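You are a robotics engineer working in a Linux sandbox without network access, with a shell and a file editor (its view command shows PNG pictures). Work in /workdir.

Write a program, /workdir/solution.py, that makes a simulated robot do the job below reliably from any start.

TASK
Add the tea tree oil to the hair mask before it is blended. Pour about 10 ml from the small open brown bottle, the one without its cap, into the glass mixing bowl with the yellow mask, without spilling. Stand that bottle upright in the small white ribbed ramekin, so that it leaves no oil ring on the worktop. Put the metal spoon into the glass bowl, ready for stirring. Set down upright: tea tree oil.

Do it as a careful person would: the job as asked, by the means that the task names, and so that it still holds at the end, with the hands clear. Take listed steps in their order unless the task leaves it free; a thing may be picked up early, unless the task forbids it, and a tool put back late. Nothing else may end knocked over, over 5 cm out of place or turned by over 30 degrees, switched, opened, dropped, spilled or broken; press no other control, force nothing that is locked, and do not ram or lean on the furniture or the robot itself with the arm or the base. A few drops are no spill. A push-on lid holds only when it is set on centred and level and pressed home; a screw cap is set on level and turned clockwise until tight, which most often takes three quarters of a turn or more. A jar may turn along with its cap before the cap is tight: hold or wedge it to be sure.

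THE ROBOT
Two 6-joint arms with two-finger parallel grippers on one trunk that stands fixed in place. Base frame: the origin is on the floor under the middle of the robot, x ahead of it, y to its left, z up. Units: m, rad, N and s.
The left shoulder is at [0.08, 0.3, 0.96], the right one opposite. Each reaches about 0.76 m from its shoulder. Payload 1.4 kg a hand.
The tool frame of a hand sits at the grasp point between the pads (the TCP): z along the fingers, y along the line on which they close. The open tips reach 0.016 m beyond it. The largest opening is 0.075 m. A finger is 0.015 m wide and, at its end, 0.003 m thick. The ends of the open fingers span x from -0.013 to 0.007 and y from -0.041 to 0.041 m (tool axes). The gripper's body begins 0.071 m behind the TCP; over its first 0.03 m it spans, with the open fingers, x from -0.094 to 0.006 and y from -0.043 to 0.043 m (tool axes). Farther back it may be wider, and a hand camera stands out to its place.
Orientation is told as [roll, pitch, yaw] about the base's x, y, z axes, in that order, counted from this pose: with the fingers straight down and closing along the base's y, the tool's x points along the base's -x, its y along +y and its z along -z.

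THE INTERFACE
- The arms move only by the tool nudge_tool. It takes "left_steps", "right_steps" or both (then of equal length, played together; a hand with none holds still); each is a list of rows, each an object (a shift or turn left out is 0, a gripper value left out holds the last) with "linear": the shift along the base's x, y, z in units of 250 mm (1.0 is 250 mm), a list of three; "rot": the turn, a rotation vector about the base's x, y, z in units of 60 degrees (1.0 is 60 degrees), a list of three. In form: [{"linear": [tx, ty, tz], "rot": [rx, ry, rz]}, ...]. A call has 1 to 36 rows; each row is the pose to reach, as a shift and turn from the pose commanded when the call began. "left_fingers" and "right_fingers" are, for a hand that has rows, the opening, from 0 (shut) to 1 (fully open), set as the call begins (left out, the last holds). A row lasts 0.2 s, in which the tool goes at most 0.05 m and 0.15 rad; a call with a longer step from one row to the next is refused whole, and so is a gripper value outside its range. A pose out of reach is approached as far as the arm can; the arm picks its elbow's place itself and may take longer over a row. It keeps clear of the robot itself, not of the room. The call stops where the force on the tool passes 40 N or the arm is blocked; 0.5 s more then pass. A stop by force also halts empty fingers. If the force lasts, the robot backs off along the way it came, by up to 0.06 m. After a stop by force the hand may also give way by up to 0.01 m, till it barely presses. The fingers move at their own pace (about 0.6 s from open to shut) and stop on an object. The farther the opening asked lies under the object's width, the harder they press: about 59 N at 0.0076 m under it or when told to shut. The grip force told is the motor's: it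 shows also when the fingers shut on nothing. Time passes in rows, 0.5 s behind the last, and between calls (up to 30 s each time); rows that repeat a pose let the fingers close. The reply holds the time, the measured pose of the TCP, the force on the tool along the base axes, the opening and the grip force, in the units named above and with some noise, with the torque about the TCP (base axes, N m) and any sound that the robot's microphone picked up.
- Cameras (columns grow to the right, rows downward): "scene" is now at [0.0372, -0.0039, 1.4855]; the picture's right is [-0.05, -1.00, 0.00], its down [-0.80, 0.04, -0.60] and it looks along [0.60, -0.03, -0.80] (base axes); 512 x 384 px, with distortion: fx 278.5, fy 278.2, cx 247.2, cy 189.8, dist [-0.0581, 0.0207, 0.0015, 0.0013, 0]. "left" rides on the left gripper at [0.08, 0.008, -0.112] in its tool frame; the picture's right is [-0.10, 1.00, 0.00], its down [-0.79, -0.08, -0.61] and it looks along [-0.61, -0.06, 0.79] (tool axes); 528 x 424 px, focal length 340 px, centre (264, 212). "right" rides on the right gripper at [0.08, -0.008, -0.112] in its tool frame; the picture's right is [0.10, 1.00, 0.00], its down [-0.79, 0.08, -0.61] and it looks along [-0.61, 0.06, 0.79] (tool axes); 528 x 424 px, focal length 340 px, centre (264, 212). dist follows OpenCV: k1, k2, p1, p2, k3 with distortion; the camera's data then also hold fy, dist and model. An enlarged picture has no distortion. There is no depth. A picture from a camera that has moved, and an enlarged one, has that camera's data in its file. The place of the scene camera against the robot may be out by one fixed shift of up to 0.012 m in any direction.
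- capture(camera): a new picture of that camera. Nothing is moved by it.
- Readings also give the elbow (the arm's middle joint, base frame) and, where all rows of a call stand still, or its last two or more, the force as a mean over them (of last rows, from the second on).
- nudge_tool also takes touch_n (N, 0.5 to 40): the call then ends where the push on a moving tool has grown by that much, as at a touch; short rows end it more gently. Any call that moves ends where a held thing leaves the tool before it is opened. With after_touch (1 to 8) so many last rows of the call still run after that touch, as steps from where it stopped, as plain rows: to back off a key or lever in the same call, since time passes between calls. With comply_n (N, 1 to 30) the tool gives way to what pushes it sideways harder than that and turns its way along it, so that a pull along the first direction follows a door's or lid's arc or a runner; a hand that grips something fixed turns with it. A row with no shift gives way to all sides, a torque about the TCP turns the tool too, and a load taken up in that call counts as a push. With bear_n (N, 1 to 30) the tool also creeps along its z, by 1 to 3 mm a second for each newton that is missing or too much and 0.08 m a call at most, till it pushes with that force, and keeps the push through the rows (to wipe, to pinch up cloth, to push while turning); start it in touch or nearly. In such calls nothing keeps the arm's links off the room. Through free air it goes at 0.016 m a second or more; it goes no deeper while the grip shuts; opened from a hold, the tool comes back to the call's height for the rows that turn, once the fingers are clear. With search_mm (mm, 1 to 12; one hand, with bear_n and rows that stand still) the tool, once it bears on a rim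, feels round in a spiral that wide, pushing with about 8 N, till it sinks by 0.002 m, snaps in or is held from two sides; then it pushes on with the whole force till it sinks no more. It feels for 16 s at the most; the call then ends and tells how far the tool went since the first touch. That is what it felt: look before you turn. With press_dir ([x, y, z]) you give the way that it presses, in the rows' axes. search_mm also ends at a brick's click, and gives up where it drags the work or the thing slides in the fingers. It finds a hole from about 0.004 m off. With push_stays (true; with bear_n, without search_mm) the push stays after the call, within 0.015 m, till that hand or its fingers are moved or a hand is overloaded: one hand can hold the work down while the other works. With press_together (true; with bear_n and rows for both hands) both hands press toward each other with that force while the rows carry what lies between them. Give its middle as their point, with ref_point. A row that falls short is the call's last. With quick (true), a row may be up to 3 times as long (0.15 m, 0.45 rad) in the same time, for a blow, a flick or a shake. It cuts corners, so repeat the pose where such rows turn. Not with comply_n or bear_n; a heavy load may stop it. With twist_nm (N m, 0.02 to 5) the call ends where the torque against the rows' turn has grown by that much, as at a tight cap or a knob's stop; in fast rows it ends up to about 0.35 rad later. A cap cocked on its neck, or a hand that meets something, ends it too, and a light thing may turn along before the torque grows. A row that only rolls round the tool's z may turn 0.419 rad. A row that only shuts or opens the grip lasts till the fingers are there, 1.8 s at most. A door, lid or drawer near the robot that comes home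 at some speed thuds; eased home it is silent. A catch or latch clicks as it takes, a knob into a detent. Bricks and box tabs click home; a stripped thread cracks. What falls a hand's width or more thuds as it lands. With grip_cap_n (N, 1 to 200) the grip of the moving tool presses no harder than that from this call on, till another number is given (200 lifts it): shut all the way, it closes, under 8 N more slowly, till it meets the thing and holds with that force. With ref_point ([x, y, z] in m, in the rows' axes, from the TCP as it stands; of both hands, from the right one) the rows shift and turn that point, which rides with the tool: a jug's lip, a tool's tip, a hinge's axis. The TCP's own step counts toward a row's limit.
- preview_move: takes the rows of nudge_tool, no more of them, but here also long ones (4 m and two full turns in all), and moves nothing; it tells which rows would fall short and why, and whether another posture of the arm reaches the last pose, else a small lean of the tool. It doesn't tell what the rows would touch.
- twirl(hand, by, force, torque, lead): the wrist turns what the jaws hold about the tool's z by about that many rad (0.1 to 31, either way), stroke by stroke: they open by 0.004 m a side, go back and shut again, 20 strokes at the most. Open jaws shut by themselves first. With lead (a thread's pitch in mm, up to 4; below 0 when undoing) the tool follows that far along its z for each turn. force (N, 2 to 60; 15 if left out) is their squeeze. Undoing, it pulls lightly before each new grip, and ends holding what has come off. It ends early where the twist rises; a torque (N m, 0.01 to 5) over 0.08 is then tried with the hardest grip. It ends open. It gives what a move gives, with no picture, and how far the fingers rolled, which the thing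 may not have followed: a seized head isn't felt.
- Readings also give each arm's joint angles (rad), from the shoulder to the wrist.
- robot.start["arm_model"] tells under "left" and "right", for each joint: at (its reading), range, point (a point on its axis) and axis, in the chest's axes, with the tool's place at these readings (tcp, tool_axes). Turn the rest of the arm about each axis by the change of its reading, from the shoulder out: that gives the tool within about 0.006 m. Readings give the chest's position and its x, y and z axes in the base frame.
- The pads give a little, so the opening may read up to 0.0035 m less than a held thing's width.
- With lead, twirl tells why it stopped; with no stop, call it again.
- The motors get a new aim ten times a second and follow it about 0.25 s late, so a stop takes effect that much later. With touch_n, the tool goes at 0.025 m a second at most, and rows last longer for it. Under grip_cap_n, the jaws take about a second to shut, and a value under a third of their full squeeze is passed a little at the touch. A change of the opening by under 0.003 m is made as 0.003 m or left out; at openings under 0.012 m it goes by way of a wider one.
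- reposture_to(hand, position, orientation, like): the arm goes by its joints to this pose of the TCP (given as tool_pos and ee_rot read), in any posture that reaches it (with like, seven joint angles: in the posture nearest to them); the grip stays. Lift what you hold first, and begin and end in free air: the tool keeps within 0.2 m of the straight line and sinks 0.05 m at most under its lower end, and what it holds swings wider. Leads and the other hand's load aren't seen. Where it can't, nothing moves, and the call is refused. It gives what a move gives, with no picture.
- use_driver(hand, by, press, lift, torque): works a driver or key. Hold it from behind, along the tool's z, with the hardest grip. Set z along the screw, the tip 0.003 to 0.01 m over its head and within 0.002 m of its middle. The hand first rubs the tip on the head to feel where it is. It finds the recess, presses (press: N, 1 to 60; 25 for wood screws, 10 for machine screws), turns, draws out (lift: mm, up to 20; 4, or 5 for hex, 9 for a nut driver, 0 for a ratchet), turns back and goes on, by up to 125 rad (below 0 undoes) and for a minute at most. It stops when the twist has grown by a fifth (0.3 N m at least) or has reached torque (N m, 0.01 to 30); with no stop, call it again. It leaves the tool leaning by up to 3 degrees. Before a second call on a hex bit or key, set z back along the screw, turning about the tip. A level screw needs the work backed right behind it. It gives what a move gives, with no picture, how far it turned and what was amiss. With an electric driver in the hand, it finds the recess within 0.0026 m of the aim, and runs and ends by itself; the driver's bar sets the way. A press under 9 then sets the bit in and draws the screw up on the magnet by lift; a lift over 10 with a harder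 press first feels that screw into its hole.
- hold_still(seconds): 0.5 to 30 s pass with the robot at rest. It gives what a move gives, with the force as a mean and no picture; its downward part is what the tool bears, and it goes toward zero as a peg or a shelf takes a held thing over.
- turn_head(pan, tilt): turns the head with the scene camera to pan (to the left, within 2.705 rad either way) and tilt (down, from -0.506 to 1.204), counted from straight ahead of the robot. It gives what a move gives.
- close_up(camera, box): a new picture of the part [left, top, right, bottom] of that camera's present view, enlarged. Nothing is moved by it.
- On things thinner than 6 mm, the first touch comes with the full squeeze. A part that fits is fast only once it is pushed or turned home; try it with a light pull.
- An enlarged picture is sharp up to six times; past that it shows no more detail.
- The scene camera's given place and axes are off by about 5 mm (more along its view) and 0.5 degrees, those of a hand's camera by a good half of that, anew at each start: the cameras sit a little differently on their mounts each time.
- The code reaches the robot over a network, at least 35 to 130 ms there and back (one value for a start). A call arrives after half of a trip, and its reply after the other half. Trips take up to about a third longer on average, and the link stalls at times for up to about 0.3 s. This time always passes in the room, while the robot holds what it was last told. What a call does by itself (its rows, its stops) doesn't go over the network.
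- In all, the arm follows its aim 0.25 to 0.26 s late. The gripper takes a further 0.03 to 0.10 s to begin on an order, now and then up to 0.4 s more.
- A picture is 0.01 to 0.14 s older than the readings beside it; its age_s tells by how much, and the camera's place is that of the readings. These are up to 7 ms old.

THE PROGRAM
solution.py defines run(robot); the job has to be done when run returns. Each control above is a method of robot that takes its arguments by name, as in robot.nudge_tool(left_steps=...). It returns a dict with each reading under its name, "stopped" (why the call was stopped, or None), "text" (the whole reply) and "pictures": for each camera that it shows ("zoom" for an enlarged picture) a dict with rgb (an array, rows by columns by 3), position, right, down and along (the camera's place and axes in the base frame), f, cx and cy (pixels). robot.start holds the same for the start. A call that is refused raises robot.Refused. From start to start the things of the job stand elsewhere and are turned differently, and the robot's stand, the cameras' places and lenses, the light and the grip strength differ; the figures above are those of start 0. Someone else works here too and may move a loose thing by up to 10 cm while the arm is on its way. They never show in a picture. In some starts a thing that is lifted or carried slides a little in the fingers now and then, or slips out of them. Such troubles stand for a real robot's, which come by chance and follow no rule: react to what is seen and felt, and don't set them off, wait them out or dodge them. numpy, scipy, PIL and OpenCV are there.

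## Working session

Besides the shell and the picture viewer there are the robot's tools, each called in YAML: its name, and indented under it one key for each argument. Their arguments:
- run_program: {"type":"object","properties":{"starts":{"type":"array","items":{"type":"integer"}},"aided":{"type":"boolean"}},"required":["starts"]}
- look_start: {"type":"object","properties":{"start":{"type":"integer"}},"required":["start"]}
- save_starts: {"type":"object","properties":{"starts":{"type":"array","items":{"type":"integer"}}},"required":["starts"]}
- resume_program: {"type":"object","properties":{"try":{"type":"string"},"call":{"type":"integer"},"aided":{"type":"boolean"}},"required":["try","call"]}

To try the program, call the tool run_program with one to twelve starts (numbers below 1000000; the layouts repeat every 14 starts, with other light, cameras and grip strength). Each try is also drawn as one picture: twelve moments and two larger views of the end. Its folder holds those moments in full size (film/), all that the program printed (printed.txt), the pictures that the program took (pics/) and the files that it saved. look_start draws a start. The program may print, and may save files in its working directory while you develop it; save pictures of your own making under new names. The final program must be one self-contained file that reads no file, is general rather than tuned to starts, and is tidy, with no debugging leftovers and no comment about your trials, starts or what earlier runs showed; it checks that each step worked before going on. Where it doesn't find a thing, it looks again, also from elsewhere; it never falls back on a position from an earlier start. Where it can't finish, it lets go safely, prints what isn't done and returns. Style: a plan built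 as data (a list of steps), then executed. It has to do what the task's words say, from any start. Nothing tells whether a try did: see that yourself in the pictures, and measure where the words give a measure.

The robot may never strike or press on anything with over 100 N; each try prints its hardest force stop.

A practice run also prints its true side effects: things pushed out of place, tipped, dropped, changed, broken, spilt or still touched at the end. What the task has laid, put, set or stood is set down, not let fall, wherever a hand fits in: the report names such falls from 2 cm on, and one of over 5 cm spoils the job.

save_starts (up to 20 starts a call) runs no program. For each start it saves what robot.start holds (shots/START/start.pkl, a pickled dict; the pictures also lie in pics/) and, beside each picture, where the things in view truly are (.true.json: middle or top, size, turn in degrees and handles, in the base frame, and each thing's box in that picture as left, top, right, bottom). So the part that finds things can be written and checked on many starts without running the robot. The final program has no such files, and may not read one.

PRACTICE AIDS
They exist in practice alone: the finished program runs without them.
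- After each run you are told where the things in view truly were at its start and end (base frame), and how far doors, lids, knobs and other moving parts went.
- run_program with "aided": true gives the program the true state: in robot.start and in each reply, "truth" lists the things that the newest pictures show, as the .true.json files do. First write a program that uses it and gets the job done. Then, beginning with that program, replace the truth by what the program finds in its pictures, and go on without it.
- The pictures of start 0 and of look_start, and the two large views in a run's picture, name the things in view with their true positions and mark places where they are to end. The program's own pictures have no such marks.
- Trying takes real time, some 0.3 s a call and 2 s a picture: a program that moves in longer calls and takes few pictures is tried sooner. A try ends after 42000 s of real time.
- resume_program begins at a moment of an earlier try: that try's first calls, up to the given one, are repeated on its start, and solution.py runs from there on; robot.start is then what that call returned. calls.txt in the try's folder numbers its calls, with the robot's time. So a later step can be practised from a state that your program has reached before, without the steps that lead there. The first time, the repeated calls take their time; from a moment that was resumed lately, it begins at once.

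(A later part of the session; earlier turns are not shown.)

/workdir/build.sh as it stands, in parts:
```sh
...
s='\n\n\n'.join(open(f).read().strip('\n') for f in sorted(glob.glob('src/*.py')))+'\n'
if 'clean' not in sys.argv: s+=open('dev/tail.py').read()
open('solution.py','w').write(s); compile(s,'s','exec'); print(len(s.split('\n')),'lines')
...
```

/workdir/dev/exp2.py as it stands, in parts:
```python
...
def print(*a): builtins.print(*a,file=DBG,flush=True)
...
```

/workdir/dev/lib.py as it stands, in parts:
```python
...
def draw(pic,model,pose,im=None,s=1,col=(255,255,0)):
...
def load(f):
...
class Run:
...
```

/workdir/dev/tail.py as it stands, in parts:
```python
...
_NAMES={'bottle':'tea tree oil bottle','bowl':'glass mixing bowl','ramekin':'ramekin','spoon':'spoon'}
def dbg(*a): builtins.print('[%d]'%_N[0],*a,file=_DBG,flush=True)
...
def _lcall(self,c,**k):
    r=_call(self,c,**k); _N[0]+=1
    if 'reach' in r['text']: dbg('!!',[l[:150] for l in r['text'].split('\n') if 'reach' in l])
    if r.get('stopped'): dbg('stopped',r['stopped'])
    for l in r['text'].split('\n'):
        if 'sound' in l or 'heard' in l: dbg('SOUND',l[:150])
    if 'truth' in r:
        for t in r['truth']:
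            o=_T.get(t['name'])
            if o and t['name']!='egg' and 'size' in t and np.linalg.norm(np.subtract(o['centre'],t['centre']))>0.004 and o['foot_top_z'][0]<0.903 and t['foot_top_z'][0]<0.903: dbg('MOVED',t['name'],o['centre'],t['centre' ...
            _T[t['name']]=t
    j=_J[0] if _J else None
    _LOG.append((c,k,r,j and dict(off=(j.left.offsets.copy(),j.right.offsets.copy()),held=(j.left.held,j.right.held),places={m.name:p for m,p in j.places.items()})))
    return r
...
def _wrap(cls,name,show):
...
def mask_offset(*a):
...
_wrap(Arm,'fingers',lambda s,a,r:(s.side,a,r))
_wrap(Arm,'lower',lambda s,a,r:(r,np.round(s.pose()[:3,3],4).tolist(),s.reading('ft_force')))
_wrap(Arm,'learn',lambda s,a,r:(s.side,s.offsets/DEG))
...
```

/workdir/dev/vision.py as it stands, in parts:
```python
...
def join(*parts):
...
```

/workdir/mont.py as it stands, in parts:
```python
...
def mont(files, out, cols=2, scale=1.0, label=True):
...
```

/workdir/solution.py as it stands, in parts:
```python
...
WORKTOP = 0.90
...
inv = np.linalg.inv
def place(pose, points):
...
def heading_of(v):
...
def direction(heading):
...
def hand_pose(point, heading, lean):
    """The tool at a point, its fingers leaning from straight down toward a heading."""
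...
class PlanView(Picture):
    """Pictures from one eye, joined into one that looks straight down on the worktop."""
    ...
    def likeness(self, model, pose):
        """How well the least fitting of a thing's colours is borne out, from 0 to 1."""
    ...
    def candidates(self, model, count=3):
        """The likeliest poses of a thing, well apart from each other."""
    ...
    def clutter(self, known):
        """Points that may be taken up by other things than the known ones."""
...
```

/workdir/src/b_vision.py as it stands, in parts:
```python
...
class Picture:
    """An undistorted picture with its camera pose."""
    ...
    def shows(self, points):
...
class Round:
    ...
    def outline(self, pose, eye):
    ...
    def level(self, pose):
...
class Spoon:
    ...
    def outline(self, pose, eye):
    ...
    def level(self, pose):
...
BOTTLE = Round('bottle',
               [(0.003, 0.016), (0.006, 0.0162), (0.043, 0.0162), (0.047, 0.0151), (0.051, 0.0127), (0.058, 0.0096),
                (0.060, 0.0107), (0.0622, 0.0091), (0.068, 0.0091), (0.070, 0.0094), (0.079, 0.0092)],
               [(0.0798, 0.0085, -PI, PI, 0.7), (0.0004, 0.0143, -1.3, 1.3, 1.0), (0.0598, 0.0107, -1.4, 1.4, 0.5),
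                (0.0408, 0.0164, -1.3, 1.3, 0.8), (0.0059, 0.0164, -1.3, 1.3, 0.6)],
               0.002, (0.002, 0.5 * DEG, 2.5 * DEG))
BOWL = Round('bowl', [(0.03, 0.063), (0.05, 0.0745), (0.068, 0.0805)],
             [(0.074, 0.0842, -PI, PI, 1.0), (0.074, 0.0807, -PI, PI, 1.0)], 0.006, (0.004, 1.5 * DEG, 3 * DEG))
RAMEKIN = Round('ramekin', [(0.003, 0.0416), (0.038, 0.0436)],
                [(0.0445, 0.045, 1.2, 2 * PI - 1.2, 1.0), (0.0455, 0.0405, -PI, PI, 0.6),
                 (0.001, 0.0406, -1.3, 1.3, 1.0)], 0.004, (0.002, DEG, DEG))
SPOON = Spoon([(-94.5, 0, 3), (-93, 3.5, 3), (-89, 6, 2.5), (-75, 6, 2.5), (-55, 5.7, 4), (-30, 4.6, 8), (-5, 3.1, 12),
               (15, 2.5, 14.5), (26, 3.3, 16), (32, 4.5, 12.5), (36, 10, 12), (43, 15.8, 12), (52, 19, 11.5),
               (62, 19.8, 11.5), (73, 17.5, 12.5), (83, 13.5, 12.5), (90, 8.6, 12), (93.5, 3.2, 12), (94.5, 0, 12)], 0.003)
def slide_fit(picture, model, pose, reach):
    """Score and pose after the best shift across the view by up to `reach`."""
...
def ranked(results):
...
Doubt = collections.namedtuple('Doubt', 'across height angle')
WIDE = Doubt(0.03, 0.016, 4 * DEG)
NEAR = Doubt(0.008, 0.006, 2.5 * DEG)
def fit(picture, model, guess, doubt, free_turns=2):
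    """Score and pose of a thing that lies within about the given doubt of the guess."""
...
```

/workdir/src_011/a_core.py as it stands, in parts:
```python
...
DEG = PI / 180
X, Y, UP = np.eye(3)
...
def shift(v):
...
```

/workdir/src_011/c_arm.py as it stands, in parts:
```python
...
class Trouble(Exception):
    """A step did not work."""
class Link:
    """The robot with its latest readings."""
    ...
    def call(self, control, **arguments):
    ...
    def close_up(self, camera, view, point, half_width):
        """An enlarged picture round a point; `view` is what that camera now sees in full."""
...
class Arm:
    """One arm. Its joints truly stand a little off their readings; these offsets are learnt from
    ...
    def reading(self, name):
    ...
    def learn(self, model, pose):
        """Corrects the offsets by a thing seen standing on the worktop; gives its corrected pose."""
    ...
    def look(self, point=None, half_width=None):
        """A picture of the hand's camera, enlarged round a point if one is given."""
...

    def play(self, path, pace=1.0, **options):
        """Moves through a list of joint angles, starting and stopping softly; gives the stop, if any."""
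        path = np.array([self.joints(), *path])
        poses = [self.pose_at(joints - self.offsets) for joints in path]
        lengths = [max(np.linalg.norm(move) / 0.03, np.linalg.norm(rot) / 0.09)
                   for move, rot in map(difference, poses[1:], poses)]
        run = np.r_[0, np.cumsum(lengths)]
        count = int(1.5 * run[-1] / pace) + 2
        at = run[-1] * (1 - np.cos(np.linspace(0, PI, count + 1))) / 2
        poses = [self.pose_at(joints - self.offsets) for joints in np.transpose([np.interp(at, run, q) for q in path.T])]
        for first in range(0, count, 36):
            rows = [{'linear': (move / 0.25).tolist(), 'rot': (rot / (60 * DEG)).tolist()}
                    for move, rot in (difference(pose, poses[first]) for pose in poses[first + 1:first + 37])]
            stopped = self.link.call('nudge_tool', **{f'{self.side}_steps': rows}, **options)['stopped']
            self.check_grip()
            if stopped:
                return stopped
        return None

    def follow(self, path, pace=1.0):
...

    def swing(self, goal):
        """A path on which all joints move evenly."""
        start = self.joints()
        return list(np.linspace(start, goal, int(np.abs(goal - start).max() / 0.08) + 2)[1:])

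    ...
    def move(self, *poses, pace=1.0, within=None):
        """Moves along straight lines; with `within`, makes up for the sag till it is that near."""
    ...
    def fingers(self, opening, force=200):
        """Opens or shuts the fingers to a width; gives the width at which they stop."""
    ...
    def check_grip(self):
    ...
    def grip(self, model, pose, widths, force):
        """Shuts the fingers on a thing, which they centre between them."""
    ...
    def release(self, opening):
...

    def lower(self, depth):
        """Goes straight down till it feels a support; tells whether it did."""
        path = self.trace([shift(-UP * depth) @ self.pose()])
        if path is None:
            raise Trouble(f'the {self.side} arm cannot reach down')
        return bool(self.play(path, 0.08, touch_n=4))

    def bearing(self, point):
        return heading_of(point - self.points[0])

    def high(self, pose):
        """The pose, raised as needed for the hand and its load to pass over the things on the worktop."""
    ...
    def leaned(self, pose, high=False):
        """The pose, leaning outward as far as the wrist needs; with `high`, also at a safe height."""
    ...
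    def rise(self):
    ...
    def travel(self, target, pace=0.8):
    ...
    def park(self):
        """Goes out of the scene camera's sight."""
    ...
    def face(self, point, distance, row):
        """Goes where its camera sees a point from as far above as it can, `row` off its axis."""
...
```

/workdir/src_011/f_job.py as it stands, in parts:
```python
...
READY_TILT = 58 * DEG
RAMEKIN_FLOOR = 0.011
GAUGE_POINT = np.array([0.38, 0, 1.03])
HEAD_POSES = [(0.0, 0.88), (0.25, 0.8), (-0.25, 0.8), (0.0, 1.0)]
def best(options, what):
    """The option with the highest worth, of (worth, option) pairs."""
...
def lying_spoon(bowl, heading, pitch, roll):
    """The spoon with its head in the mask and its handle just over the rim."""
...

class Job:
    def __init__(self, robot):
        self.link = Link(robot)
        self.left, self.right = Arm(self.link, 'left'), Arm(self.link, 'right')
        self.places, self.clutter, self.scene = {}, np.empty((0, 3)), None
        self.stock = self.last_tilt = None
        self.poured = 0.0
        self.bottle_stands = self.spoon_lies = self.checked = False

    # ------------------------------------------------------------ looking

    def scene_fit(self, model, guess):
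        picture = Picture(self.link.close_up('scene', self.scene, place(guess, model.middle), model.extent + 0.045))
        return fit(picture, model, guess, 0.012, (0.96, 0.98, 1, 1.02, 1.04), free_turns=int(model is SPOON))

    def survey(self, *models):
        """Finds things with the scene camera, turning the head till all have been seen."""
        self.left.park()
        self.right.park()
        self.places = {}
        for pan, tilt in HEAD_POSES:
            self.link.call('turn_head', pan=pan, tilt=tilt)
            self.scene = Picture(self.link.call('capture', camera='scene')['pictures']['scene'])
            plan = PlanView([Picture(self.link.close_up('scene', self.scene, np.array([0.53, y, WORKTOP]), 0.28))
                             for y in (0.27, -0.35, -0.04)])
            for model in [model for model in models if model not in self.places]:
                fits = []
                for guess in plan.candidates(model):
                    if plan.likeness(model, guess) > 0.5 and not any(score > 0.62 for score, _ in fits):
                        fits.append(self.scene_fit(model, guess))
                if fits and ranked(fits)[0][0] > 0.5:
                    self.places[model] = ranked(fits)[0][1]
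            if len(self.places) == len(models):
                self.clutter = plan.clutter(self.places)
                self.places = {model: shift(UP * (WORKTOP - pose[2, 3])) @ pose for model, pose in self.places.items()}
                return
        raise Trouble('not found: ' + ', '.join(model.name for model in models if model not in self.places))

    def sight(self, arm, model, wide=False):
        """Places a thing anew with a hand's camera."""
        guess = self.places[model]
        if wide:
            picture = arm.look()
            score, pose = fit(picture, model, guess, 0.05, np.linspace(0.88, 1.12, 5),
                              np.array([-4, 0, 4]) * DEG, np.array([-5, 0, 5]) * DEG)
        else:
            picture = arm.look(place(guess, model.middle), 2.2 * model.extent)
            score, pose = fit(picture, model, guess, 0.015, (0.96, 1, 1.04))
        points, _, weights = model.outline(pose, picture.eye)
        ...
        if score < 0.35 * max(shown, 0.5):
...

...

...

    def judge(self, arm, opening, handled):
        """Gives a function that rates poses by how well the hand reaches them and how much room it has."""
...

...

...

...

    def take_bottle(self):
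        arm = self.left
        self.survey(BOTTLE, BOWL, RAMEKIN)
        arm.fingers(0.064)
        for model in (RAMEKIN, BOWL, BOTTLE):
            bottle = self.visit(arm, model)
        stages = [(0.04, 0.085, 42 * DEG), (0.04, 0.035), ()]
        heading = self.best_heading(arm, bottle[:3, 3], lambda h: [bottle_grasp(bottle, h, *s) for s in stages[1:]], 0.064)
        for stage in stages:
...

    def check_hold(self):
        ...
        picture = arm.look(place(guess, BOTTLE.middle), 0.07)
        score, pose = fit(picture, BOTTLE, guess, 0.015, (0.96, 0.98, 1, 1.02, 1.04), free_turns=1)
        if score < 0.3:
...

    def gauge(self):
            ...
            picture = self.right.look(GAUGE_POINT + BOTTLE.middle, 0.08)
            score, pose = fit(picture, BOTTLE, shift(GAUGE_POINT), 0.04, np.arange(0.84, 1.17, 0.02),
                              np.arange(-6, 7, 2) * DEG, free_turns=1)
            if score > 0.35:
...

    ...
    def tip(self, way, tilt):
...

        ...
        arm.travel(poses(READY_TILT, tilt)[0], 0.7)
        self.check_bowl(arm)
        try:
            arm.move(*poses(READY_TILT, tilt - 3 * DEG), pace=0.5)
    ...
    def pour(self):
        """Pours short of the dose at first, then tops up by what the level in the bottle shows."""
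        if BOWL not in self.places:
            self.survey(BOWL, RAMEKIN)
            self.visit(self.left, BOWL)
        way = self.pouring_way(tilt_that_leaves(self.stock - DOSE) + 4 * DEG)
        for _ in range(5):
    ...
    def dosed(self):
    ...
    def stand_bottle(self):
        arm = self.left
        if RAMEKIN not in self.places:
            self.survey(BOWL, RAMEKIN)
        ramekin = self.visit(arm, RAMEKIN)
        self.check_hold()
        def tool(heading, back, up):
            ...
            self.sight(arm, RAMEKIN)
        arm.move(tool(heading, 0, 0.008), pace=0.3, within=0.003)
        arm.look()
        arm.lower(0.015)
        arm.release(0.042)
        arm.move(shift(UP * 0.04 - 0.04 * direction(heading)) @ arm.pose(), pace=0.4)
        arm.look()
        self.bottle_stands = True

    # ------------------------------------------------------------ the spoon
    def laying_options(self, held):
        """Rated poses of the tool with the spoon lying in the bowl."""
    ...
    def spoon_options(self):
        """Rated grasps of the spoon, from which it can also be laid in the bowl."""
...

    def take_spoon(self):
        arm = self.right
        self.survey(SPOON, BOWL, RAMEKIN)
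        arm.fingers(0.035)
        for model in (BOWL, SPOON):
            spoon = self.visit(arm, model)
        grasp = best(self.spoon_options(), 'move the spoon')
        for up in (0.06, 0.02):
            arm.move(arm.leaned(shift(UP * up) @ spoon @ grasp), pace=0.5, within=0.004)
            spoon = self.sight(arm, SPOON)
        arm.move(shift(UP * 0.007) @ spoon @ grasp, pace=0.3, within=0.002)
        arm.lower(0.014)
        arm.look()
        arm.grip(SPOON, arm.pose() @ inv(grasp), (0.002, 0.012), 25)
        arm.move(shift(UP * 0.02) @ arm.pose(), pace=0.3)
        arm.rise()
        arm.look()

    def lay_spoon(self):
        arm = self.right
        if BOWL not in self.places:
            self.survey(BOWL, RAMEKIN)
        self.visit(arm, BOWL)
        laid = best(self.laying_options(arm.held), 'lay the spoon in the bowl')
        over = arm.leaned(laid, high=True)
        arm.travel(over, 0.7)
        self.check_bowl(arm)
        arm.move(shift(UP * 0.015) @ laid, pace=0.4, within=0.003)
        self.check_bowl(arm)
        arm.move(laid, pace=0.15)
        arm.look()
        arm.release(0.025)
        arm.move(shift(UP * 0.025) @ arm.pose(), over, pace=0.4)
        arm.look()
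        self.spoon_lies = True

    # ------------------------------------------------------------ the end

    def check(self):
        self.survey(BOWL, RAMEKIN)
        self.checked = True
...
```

View /workdir/tmp/a.png

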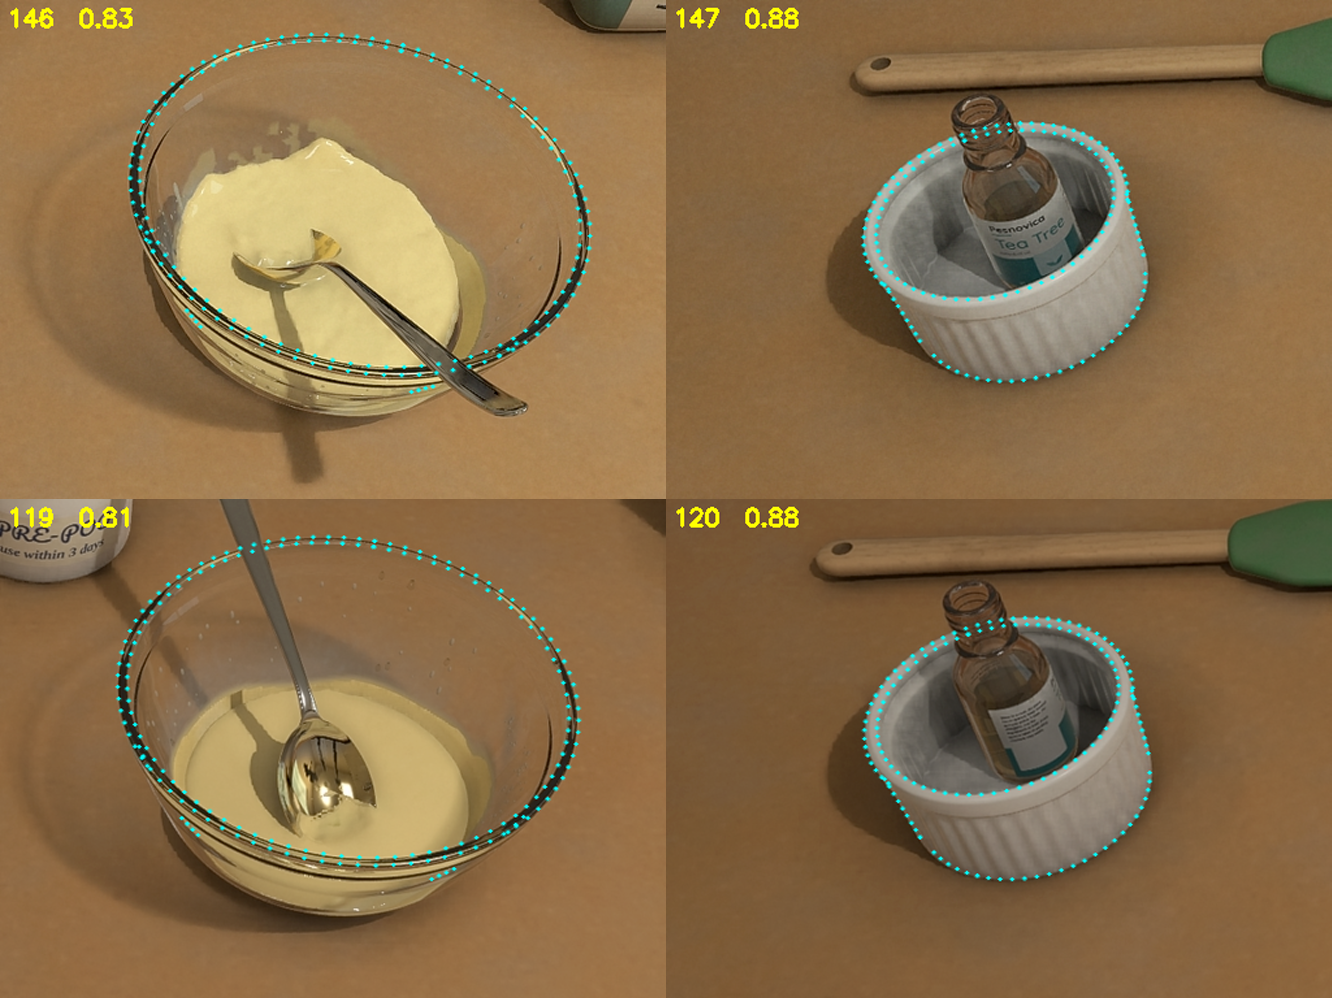

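```bash
cd /workdir; cat > dev/w3.py <<'P'
from lib import *
def bottle_in(pic,ram):
    return fit(pic,BOTTLE,shift(UP*0.008)@ram,Doubt(0.013,0.004,1),0)
def spoon_in(pic,bowl):
    rough=ranked(slide_fit(pic,SPOON,lying_spoon(bowl,h*DEG,p*DEG,0),0.01) for h in range(0,360,4) for p in (24,29,34))
    return fit(pic,SPOON,rough[0][1],NEAR)
ims=[]
for rn in sys.argv[1:]:
    r=Run(rn)
    for n,name,pp,g,f,sc in r.fits:
        if r.log[n][1]['camera']!='scene' or name not in('bowl','ramekin'): continue
        pic=r.pic(n); t0=time.time()
        s,p=(bottle_in if name=='ramekin' else spoon_in)(pic,f)
        print(rn,n,name,'%.2f'%s,(p[:3,3]-f[:3,3])*1000,'%.1fs'%(time.time()-t0))
        im=draw(pic,BOTTLE if name=='ramekin' else SPOON,p); cv2.putText(im,'%.2f'%s,(60,20),0,0.6,(0,255,255),2); ims.append(im)
mont(ims,'tmp/a.png',4,0.7)
P
python3 dev/w3.py 011_start4 011_start0
```

```text
011_start4 11 bowl 0.17 [26.785 38.233 56.375] 0.8s
011_start4 12 ramekin 0.17 [-29.004  11.746   5.751] 0.3s
011_start4 89 bowl 0.17 [  3.351 -39.417  54.237] 0.8s
011_start4 90 ramekin 0.65 [ 8.36  -4.084  8.338] 0.2s
011_start4 125 bowl 0.07 [ 17.989 -50.653  48.254] 0.8s
011_start4 126 ramekin 0.66 [ 8.254 -4.116  8.372] 0.2s
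011_start4 146 bowl 0.46 [-42.02   -3.815  46.124] 0.8s
011_start4 147 ramekin 0.66 [ 8.473 -3.969  8.199] 0.3s
011_start0 11 bowl 0.23 [16.629 39.053 53.691] 0.8s
011_start0 12 ramekin 0.19 [-28.758  12.553   5.366] 0.3s
011_start0 80 bowl 0.19 [19.192 36.433 54.395] 0.8s
011_start0 81 ramekin 0.70 [12.248  0.946  7.312] 0.2s
011_start0 119 bowl 0.55 [49.069 17.834 44.235] 0.8s
011_start0 120 ramekin 0.70 [12.295  0.984  7.212] 0.3s
```

```bash
cd /workdir; python3 - <<'P'
s=open('src/c_arm.py').read()
i=s.index('    def lower(self'); j=s.index('    def bearing')
s=s[:i]+'''    def lower(self, pose, step=0.004):
        """Goes down to a pose, and a little farther, till a support holds the tool back."""
        self.move(shift(UP * 0.01) @ pose, pace=0.3)
        lag, height = 0.0, self.pose()[2, 3]
        while lag < 0.005 and height > pose[2, 3] - 0.007:
            self.move(shift(-UP * step) @ self.pose(), pace=0.15)
            lag, height = lag + step - (height - self.pose()[2, 3]), self.pose()[2, 3]
        self.move(shift(UP * lag / 2) @ self.pose(), pace=0.15)

'''+s[j:]
s=s.replace('''    def play(self, path, pace=1.0, **options):
        """Moves through a list of joint angles, starting and stopping softly; gives the stop, if any."""''','''    def follow(self, path, pace):
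        """Moves through a list of joint angles, starting and stopping softly."""''')
i=s.index("            stopped = self.link.call('nudge_tool'"); j=s.index('    def swing')
s=s[:i]+'''            stopped = self.link.call('nudge_tool', **{f'{self.side}_steps': rows})['stopped']
            self.check_grip()
            if stopped:
                raise Trouble(f'the {self.side} arm was stopped: {stopped}')

'''+s[j:]
open('src/c_arm.py','w').write(s)

s=open('src/f_job.py').read()
s=s.replace('RAMEKIN_FLOOR = 0.011','RAMEKIN_FLOOR = 0.008')
i=s.index('class Job:'); j=s.index('    def judge(')
s=s[:i]+'''class Job:
    """What is known of the job. `surveyed` holds poses as the scene camera sees them, `places` as the
    arm at work does."""

    def __init__(self, robot):
        self.link = Link(robot)
        self.left, self.right = Arm(self.link, 'left'), Arm(self.link, 'right')
        self.surveyed, self.places, self.bowl_bias = {}, {}, None
        self.scene = self.clutter = self.stock = self.last_tilt = None
        self.poured = 0.0
        self.bottle_stands = self.spoon_lies = False

    # ------------------------------------------------------------ looking

    def scene_close_up(self, model, pose, margin=0.045):
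        return Picture(self.link.close_up('scene', self.scene, place(pose, model.middle), model.extent + margin))

    def find(self, plan, model):
        """Tries a thing's likeliest poses in enlarged pictures; gives the best one, or None."""
        fits = [(0.5, None)]
        for guess in plan.candidates(model):
            if plan.likeness(model, guess) > 0.5 and ranked(fits)[0][0] < 0.62:
                fits.append(fit(self.scene_close_up(model, guess), model, guess, SCENE, int(model is SPOON)))
        return ranked(fits)[0][1]

    def survey(self):
        """With the hands clear, sees what is done and finds the things that are still needed."""
        self.left.park()
        self.right.park()
        for pan, tilt in HEAD_POSES:
            self.link.call('turn_head', pan=pan, tilt=tilt)
            self.scene = Picture(self.link.call('capture', camera='scene')['pictures']['scene'])
            plan = PlanView([Picture(self.link.close_up('scene', self.scene, np.array([0.53, y, WORKTOP]), 0.28))
                             for y in (0.27, -0.35, -0.04)])
            found = {model: self.find(plan, model) for model in (BOWL, RAMEKIN)}
            if all(pose is not None for pose in found.values()):
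                found.update({model: self.find(plan, model) for model in self.review(found[BOWL], found[RAMEKIN])})
            missing = [model.name for model, pose in found.items() if pose is None]
            if not missing:
                self.surveyed, self.clutter = found, plan.clutter(found)
                self.places = {model: shift(UP * (WORKTOP - pose[2, 3])) @ pose for model, pose in found.items()}
                if self.left.load or self.right.load:
                    self.places[BOWL] = shift(self.bowl_bias) @ found[BOWL]
                return
        raise Trouble('not found: ' + ', '.join(missing))

    def review(self, bowl, ramekin):
        """Notes whether the bottle and the spoon are in their places; gives what is to be picked up next."""
        if self.left.load or self.right.load:
            return []
        self.bottle_stands = self.dosed() and holds_bottle(self.scene_close_up(RAMEKIN, ramekin), ramekin)
        self.spoon_lies = self.dosed() and holds_spoon(self.scene_close_up(BOWL, bowl, 0.07), bowl)
        return [model for model, done in ((BOTTLE, self.bottle_stands), (SPOON, self.spoon_lies)) if not done][:1]

    def forget(self):
        self.surveyed, self.places = {}, {}

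    def spot(self, arm, model, doubt=NEAR):
        """A thing's pose in a hand's camera, and the share of its outline that is in view."""
        guess = self.places[model]
        picture = arm.look() if doubt is WIDE else arm.look(place(guess, model.middle), 2.2 * model.extent)
        score, pose = fit(picture, model, guess, doubt)
        points, _, weights = model.outline(pose, picture.eye)
        shown = np.average(picture.shows(points), weights=weights)
        if score < 0.4 * max(shown, 0.5):
            raise Trouble(f'the {model.name} is no longer where it was')
        return pose, shown

    def sight(self, arm, model, doubt=NEAR):
        """Places a thing anew with a hand's camera."""
        pose, shown = self.spot(arm, model, doubt)
        self.places[model] = model.level(arm.learn(model, pose) if shown > 0.85 else pose)
        return self.places[model]

    def visit(self, arm, model):
        """Looks at a thing from above with a hand's camera."""
        distance, row = (0.31, -0.44) if arm.load else (0.17 + 1.6 * model.extent, -0.3)
        arm.face(place(self.places[model], model.middle), distance + 0.05 * (model is BOWL), row)
        return self.sight(arm, model, WIDE)

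    def visit_bowl(self, arm):
        """Measures how the arm's view of the bowl differs from the scene camera's, while the hand is empty."""
        self.bowl_bias = self.visit(arm, BOWL)[:3, 3] - self.surveyed[BOWL][:3, 3]
        self.check_bowl()

    def check_bowl(self):
        bowl = self.surveyed[BOWL]
        plan = PlanView([self.scene_close_up(BOWL, bowl, 0.13)])
        here, anywhere = (slide_fit(plan, BOWL, bowl, reach)[0] for reach in (0.008, 0.11))
        if anywhere > max(0.3, 1.5 * here):
            raise Trouble('the bowl is no longer where it was')

'''+s[j:]
s=s.replace('''        self.survey(BOTTLE, BOWL, RAMEKIN)
        arm.fingers(0.064)
        for model in (RAMEKIN, BOWL, BOTTLE):
            bottle = self.visit(arm, model)
''','''        arm.fingers(0.064)
        self.visit(arm, RAMEKIN)
        self.visit_bowl(arm)
        bottle = self.visit(arm, BOTTLE)
''')
s=s.replace("fit(picture, BOTTLE, guess, 0.015, (0.96, 0.98, 1, 1.02, 1.04), free_turns=1)","fit(picture, BOTTLE, guess, NEAR, free_turns=1)")
s=s.replace("""fit(picture, BOTTLE, shift(GAUGE_POINT), 0.04, np.arange(0.84, 1.17, 0.02),
                              np.arange(-6, 7, 2) * DEG, free_turns=1)""","fit(picture, BOTTLE, shift(GAUGE_POINT), WIDE, free_turns=1)")
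s=s.replace("""        self.check_bowl(arm)
        try:""","""        self.check_bowl()
        if np.linalg.norm(mask_offset(arm.look(), self.places[BOWL])) > 0.025:
            raise Trouble('the bowl is not under the bottle')
        try:""")
s=s.replace("""        if BOWL not in self.places:
            self.survey(BOWL, RAMEKIN)
            self.visit(self.left, BOWL)
""","")
s=s.replace("""        if RAMEKIN not in self.places:
            self.survey(BOWL, RAMEKIN)
""","")
s=s.replace("""        arm.move(tool(heading, 0, 0.008), pace=0.3, within=0.003)
        arm.look()
        arm.lower(0.015)
        arm.release(0.042)
        arm.move(shift(UP * 0.04 - 0.04 * direction(heading)) @ arm.pose(), pace=0.4)
        arm.look()
        self.bottle_stands = True
""","""        arm.lower(tool(heading, 0, 0))
        arm.release(0.042)
        arm.move(shift(UP * 0.04 - 0.04 * direction(heading)) @ arm.pose(), pace=0.4)
        self.forget()
""")
i=s.index('    def take_spoon')
s=s[:i]+'''    def take_spoon(self):
        arm = self.right
        arm.fingers(0.04)
        self.visit_bowl(arm)
        spoon = self.visit(arm, SPOON)
        grasp = best(self.spoon_options(), 'move the spoon')
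        heading = heading_of(np.cross((spoon @ grasp)[:3, 1], UP))
        arm.move(arm.leaned(hand_pose(spoon[:3, 3] + UP * 0.07 - 0.035 * direction(heading), heading, 0)), pace=0.6)
        spoon = self.sight(arm, SPOON)
        arm.move(arm.leaned(shift(UP * 0.03) @ spoon @ grasp), pace=0.5)
        aside = (inv(spoon) @ self.spot(arm, SPOON)[0])[1, 3]
        arm.lower(spoon @ shift(Y * aside) @ grasp)
        arm.grip(SPOON, arm.pose() @ inv(grasp), (0.002, 0.012), 25)
        arm.move(shift(UP * 0.02) @ arm.pose(), pace=0.3)
        arm.rise()

    def lay_spoon(self):
        arm = self.right
        laid = best(self.laying_options(arm.held), 'lay the spoon in the bowl')
        over = arm.leaned(laid, high=True)
        arm.travel(over, 0.7)
        self.check_bowl()
        arm.move(shift(UP * 0.02) @ laid, pace=0.4)
        self.check_bowl()
        arm.move(laid, pace=0.2)
        arm.release(0.025)
        arm.move(shift(UP * 0.025) @ arm.pose(), over, pace=0.4)
        self.forget()

    def let_go(self):
        """Sets what is still held down where it was taken."""
        for arm in (self.left, self.right):
            if arm.load:
                arm.travel(arm.high(arm.taken_at), 0.6)
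                arm.lower(arm.taken_at)
                arm.release(arm.grip_width + 0.025)
            arm.park()


Step = collections.namedtuple('Step', 'text action done attempts')

PLAN = [
    Step('look over the worktop with the hands clear', Job.survey, lambda job: job.surveyed, 14),
    Step('pick up the open bottle', Job.take_bottle, lambda job: job.left.load or job.bottle_stands, 5),
    Step('read the level of the oil', Job.read_stock, lambda job: job.stock is not None, 3),
    Step('pour 10 ml into the bowl', Job.pour, Job.dosed, 4),
    Step('stand the bottle in the ramekin', Job.stand_bottle, lambda job: job.bottle_stands, 4),
    Step('pick up the spoon', Job.take_spoon, lambda job: job.right.load or job.spoon_lies, 5),
    Step('lay the spoon in the bowl', Job.lay_spoon, lambda job: job.spoon_lies, 4),
]


def run(robot):
    """Does the first step of the plan that is not seen to be done, till none is left."""
    job = Job(robot)
    attempts = collections.Counter()

    def open_steps():
        return [step for step in PLAN if not step.done(job)]

    def attempt(text, action):
        attempts[text] += 1
        try:
            action(job)
        except (Trouble, robot.Refused) as trouble:
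            print(f'Could not {text}: {trouble}.')
            job.forget()

    while (steps := open_steps()) and attempts[steps[0].text] < steps[0].attempts:
        attempt(steps[0].text, steps[0].action)
    if steps:
        attempt('let go', Job.let_go)
        print('Not done: ' + '; '.join(step.text for step in steps) + '.')
    else:
        print(f'Done: about {job.poured:.1f} ml poured, the bottle stands in the ramekin, the spoon lies in the bowl.')
'''
s=s.replace('''class Job:
''','''def holds_bottle(picture, ramekin):
    return fit(picture, BOTTLE, shift(UP * RAMEKIN_FLOOR) @ ramekin, Doubt(0.013, 0.004, DEG), 0)[0] > 0.4


def holds_spoon(picture, bowl):
    poses = (lying_spoon(bowl, heading * DEG, pitch * DEG, 0) for heading in range(0, 360, 4) for pitch in (24, 29, 34))
    return fit(picture, SPOON, ranked(slide_fit(picture, SPOON, pose, 0.01) for pose in poses)[0][1], NEAR)[0] > 0.33


class Job:
''')
open('src/f_job.py','w').write(s)
s=open('src/b_vision.py').read()
s=s.replace("WIDE = Doubt(","SCENE = Doubt(0.015, 0.03, 3 * DEG)\nWIDE = Doubt(")
open('src/b_vision.py','w').write(s)

s=open('dev/tail.py').read()
s=s.replace("t['name']!='egg'","'egg' not in t['name']")
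s=s.replace("_wrap(Arm,'lower',lambda s,a,r:(r,np.round(s.pose()[:3,3],4).tolist(),s.reading('ft_force')))",
"""_lower=Arm.lower
def _lw(self,pose,*a):
    mv=self.move; out=[]
    def m(*p,**k):
        mv(*p,**k); t=_T.get(_NAMES['bottle' if self.side=='left' else 'spoon'])
        out.append('%.1f/%.1fN%s'%((self.pose()[2,3]-pose[2,3])*1000,self.reading('ft_force')[2],'/%d'%round(t['foot_top_z'][0]*1000) if t and self.load else ''))
    self.move=m
    try: _lower(self,pose,*a)
    finally: del self.move; dbg('lower',*out,'lateral',(self.pose()-pose)[:2,3]*1000)
Arm.lower=_lw
_cb=Job.check_bowl
def _checkb(self):
    global slide_fit
    sf=slide_fit; out=[]
    def f(*a):
        r=sf(*a); out.append('%.2f %s'%(r[0],(r[1]-a[2])[:2,3]*1000)); return r
    slide_fit=f
    try: _cb(self)
    finally: slide_fit=sf; dbg('  bowl check',*out)
    if self.right.load: mask_offset(self.right.look(),self.places[BOWL])
Job.check_bowl=_checkb
_rel=Arm.release
def _release(self,o):
    self.look(); n=_NAMES[self.load.name]; t=_T.get(n); m=self.load; b=place(self.pose()@self.held,m.middle); _rel(self,o); self.look(); u=_T.get(n)
    if t: dbg('  release',t['centre'],t['tilt'],'->',u['centre'],u['tilt'],'believed',np.round(b,3).tolist())
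Arm.release=_release
_grip=Arm.grip
def _gr(self,m,*a):
    self.look(); t=_T.get(_NAMES[m.name]); _grip(self,m,*a); self.look(); u=_T.get(_NAMES[m.name])
    if t: dbg('  grip',t['centre'],t['yaw'],'->',u['centre'],u['yaw'],u['tilt'])
Arm.grip=_gr""")
open('dev/tail.py','w').write(s)
P
sh build.sh; python3 -c "import sys; print(sys.version)"; python3 -m pyflakes solution.py 2>/dev/null | head; grep -n "'egg" dev/tail.py | cut -c1-80; python3 - <<'P'
import pickle
l=pickle.load(open('/workdir/runs/011_start4/log.pkl','rb'))
print([t['name'] for t in l[14][2]['truth']])
P
```

```text
1184 lines
3.13.15 (main, Aug  5 2026, 12:25:43) [GCC 15.3.0]
19:            if o and 'egg' not in t['name'] and 'size' in t and np.linalg.nor
['tea tree oil bottle', 'glass mixing bowl', 'ramekin', 'spoon', 'silicone spatula', 'lid', 'top left kitchen unit drawer', 'egg bowl', 'egg', 'egg', 'green lid of the storage pot', 'white storage pot', 'kitchen scale', 'measuring jug']
```

run_program:
  starts: [4,9,2,7]
  aided: true

```text
start 4: the program ran to its end; ended at 272 s after 142 calls; force stops 0; side effects: none; picture: runs/012_start4/film.png
truly, at the start (base frame, m): tea tree oil bottle middle [0.619, 0.017, 0.94], turned -102.0 degrees; glass mixing bowl middle [0.517, -0.169, 0.937], turned 9.0 degrees; ramekin middle [0.549, 0.301, 0.923], turned -11.0 degrees; lid middle [0.45, 0.1, 0.909], turned -90.0 degrees; silicone spatula middle [0.668, 0.26, 0.906], turned -87.0 degrees; top left kitchen unit drawer middle [0.628, 0.478, 0.77], slid to 0.0 (shut 0.0, open 0.475); middle kitchen unit cupboard door middle [0.429, -0.371, 0.505], turned to 0.0 degrees (shut 0.0, open 94.0); hand mixer middle [0.704, -0.383, 0.988], turned -88.0 degrees; left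 beater middle [0.674, -0.258, 1.051], turned 90.0 degrees; right beater middle [0.717, -0.258, 1.051], turned 90.0 degrees; second left kitchen unit drawer middle [0.628, 0.478, 0.628], slid to 0.0 (shut 0.0, open 0.475)
truly, at the end (base frame, m): tea tree oil bottle middle [0.566, 0.298, 0.948], turned -60.0 degrees; glass mixing bowl middle [0.517, -0.169, 0.937], turned 9.0 degrees; ramekin middle [0.549, 0.301, 0.923], turned -11.0 degrees; spoon middle [0.483, -0.175, 0.954], turned 11.0 degrees; comb middle [0.46, -0.86, 0.902], turned -95.0 degrees
truly, parts that move: top left kitchen unit drawer slides from 0 (shut) to 475 (open) mm: 0 at the start, 0 to 0 on the way, 0 at the end; middle kitchen unit cupboard door turns from 0 (shut) to 94 (open) degrees: 0 at the start, 0 to 0 on the way, 0 at the end; second left kitchen unit drawer slides from 0 (shut) to 475 (open) mm: 0 at the start, 0 to 0 on the way, 0 at the end; kitchen scale tare button slides from 0 (shut) to 2 (open) mm: -0 at the start, -0 to -0 on the way, -0 at the end; left mixer spindle turns from 0 (shut) to 360 (open) degrees: -0 at the start, -0 to -0 on the way, -0 at the end; right mixer spindle turns from 0 (shut) to 360 (open) degrees: 0 at the start, 0 to 0 on the way, 0 at the end; mixer speed slider slides from 0 (shut) to 24 (open) mm: -0 at the start, -0 to -0 on the way, -0 at the end; mixer eject button slides from 0 (shut) to 7 (open) mm: -0 at the start, -0 to -0 on the way, -0 at the end
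Done: about 9.5 ml poured, the bottle stands in the ramekin, the spoon lies in the bowl.

start 9: the program ran to its end; ended at 353 s after 179 calls; force stops 0; side effects: none; picture: runs/012_start9/film.png
truly, at the start (base frame, m): tea tree oil bottle middle [0.562, 0.014, 0.94], turned 97.0 degrees; glass mixing bowl middle [0.562, -0.128, 0.937], turned 173.0 degrees; ramekin middle [0.584, 0.239, 0.923], turned 77.0 degrees; spoon middle [0.545, -0.337, 0.909], turned 116.0 degrees; lid middle [0.55, 0.1, 0.909], turned -90.0 degrees; silicone spatula middle [0.768, 0.26, 0.906], turned -87.0 degrees; top left kitchen unit drawer middle [0.728, 0.478, 0.77], slid to 0.0 (shut 0.0, open 0.475); middle kitchen unit cupboard door middle [0.529, -0.371, 0.505], turned to 0.0 degrees (shut 0.0, open 94.0); hand mixer middle [0.804, -0.383, 0.988], turned -88.0 degrees; left beater middle [0.774, -0.258, 1.051], turned 90.0 degrees
truly, at the end (base frame, m): tea tree oil bottle middle [0.6, 0.243, 0.948], turned 122.0 degrees; glass mixing bowl middle [0.562, -0.128, 0.937], turned 173.0 degrees; ramekin middle [0.584, 0.239, 0.923], turned 77.0 degrees; spoon middle [0.596, -0.119, 0.954], turned -164.0 degrees
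truly, parts that move: top left kitchen unit drawer slides from 0 (shut) to 475 (open) mm: 0 at the start, 0 to 0 on the way, 0 at the end; middle kitchen unit cupboard door turns from 0 (shut) to 94 (open) degrees: 0 at the start, 0 to 0 on the way, 0 at the end; left kitchen unit cupboard door turns from 0 (shut) to 94 (open) degrees: 0 at the start, 0 to 0 on the way, 0 at the end; left mixer spindle turns from 0 (shut) to 360 (open) degrees: -0 at the start, -0 to -0 on the way, -0 at the end; right mixer spindle turns from 0 (shut) to 360 (open) degrees: 0 at the start, 0 to 0 on the way, 0 at the end; second left kitchen unit drawer slides from 0 (shut) to 475 (open) mm: 0 at the start, 0 to 0 on the way, 0 at the end; mixer eject button slides from 0 (shut) to 7 (open) mm: -0 at the start, -0 to -0 on the way, -0 at the end; mixer speed slider slides from 0 (shut) to 24 (open) mm: -0 at the start, -0 to -0 on the way, -0 at the end
Could not pick up the spoon: the spoon is no longer where it was.
Done: about 10.0 ml poured, the bottle stands in the ramekin, the spoon lies in the bowl.

start 2: the program ran to its end; ended at 314 s after 157 calls; force stops 0; side effects: none; picture: runs/012_start2/film.png
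truly, at the start (base frame, m): tea tree oil bottle middle [0.682, 0.154, 0.94], turned 6.0 degrees; glass mixing bowl middle [0.617, -0.039, 0.937], turned 132.0 degrees; ramekin middle [0.684, 0.284, 0.923], turned -144.0 degrees; spoon middle [0.626, -0.296, 0.909], turned 138.0 degrees; lid middle [0.6, 0.15, 0.909], turned -90.0 degrees; middle kitchen unit cupboard door middle [0.579, -0.321, 0.505], turned to 0.0 degrees (shut 0.0, open 94.0); silicone spatula middle [0.818, 0.31, 0.906], turned -87.0 degrees
truly, at the end (base frame, m): tea tree oil bottle middle [0.693, 0.283, 0.948], turned 14.0 degrees; glass mixing bowl middle [0.617, -0.039, 0.937], turned 132.0 degrees; ramekin middle [0.684, 0.284, 0.923], turned -144.0 degrees; spoon middle [0.651, -0.028, 0.954], turned -154.0 degrees
truly, parts that move: middle kitchen unit cupboard door turns from 0 (shut) to 94 (open) degrees: 0 at the start, 0 to 0 on the way, 0 at the end; top left kitchen unit drawer slides from 0 (shut) to 475 (open) mm: 0 at the start, 0 to 0 on the way, 0 at the end; left mixer spindle turns from 0 (shut) to 360 (open) degrees: -0 at the start, -0 to -0 on the way, -0 at the end; second left kitchen unit drawer slides from 0 (shut) to 475 (open) mm: 0 at the start, 0 to 0 on the way, 0 at the end; right mixer spindle turns from 0 (shut) to 360 (open) degrees: 0 at the start, 0 to 0 on the way, 0 at the end
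Done: about 10.0 ml poured, the bottle stands in the ramekin, the spoon lies in the bowl.

start 7: the program ran to its end; ended at 336 s after 185 calls; force stops 0; side effects: none; picture: runs/012_start7/film.png
truly, at the start (base frame, m): tea tree oil bottle middle [0.545, 0.17, 0.94], turned 39.0 degrees; glass mixing bowl middle [0.478, -0.09, 0.937], turned -20.0 degrees; ramekin middle [0.421, 0.168, 0.923], turned 143.0 degrees; spoon middle [0.441, -0.424, 0.909], turned -43.0 degrees; lid middle [0.4, 0.05, 0.909], turned -90.0 degrees; silicone spatula middle [0.618, 0.21, 0.906], turned -87.0 degrees; top left kitchen unit drawer middle [0.578, 0.428, 0.77], slid to 0.0 (shut 0.0, open 0.475); hand mixer middle [0.654, -0.433, 0.988], turned -88.0 degrees; left beater middle [0.624, -0.308, 1.051], turned 90.0 degrees
truly, at the end (base frame, m): tea tree oil bottle middle [0.433, 0.16, 0.948], turned 84.0 degrees; glass mixing bowl middle [0.478, -0.09, 0.937], turned -21.0 degrees; ramekin middle [0.421, 0.168, 0.923], turned 143.0 degrees; spoon middle [0.448, -0.108, 0.954], turned 34.0 degrees; comb middle [0.41, -0.91, 0.902], turned -95.0 degrees; left mixer spindle middle [0.624, -0.383, 1.051], turned to -0.0 degrees (shut 0.0, open 360.0)
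truly, parts that move: top left kitchen unit drawer slides from 0 (shut) to 475 (open) mm: 0 at the start, 0 to 0 on the way, 0 at the end; kitchen scale tare button slides from 0 (shut) to 2 (open) mm: -0 at the start, -0 to -0 on the way, -0 at the end; mixer eject button slides from 0 (shut) to 7 (open) mm: -0 at the start, -0 to -0 on the way, -0 at the end; mixer speed slider slides from 0 (shut) to 24 (open) mm: -0 at the start, -0 to -0 on the way, -0 at the end; left mixer spindle turns from 0 (shut) to 360 (open) degrees: -0 at the start, -0 to -0 on the way, -0 at the end; second left kitchen unit drawer slides from 0 (shut) to 475 (open) mm: 0 at the start, 0 to 0 on the way, 0 at the end; right mixer spindle turns from 0 (shut) to 360 (open) degrees: 0 at the start, 0 to 0 on the way, 0 at the end; top right kitchen unit drawer slides from 0 (shut) to 475 (open) mm: 0 at the start, 0 to 0 on the way, 0 at the end
Could not pick up the spoon: the spoon is no longer where it was.
Could not lay the spoon in the bowl: the spoon slipped out of the fingers.
Done: about 9.9 ml poured, the bottle stands in the ramekin, the spoon lies in the bowl.
```

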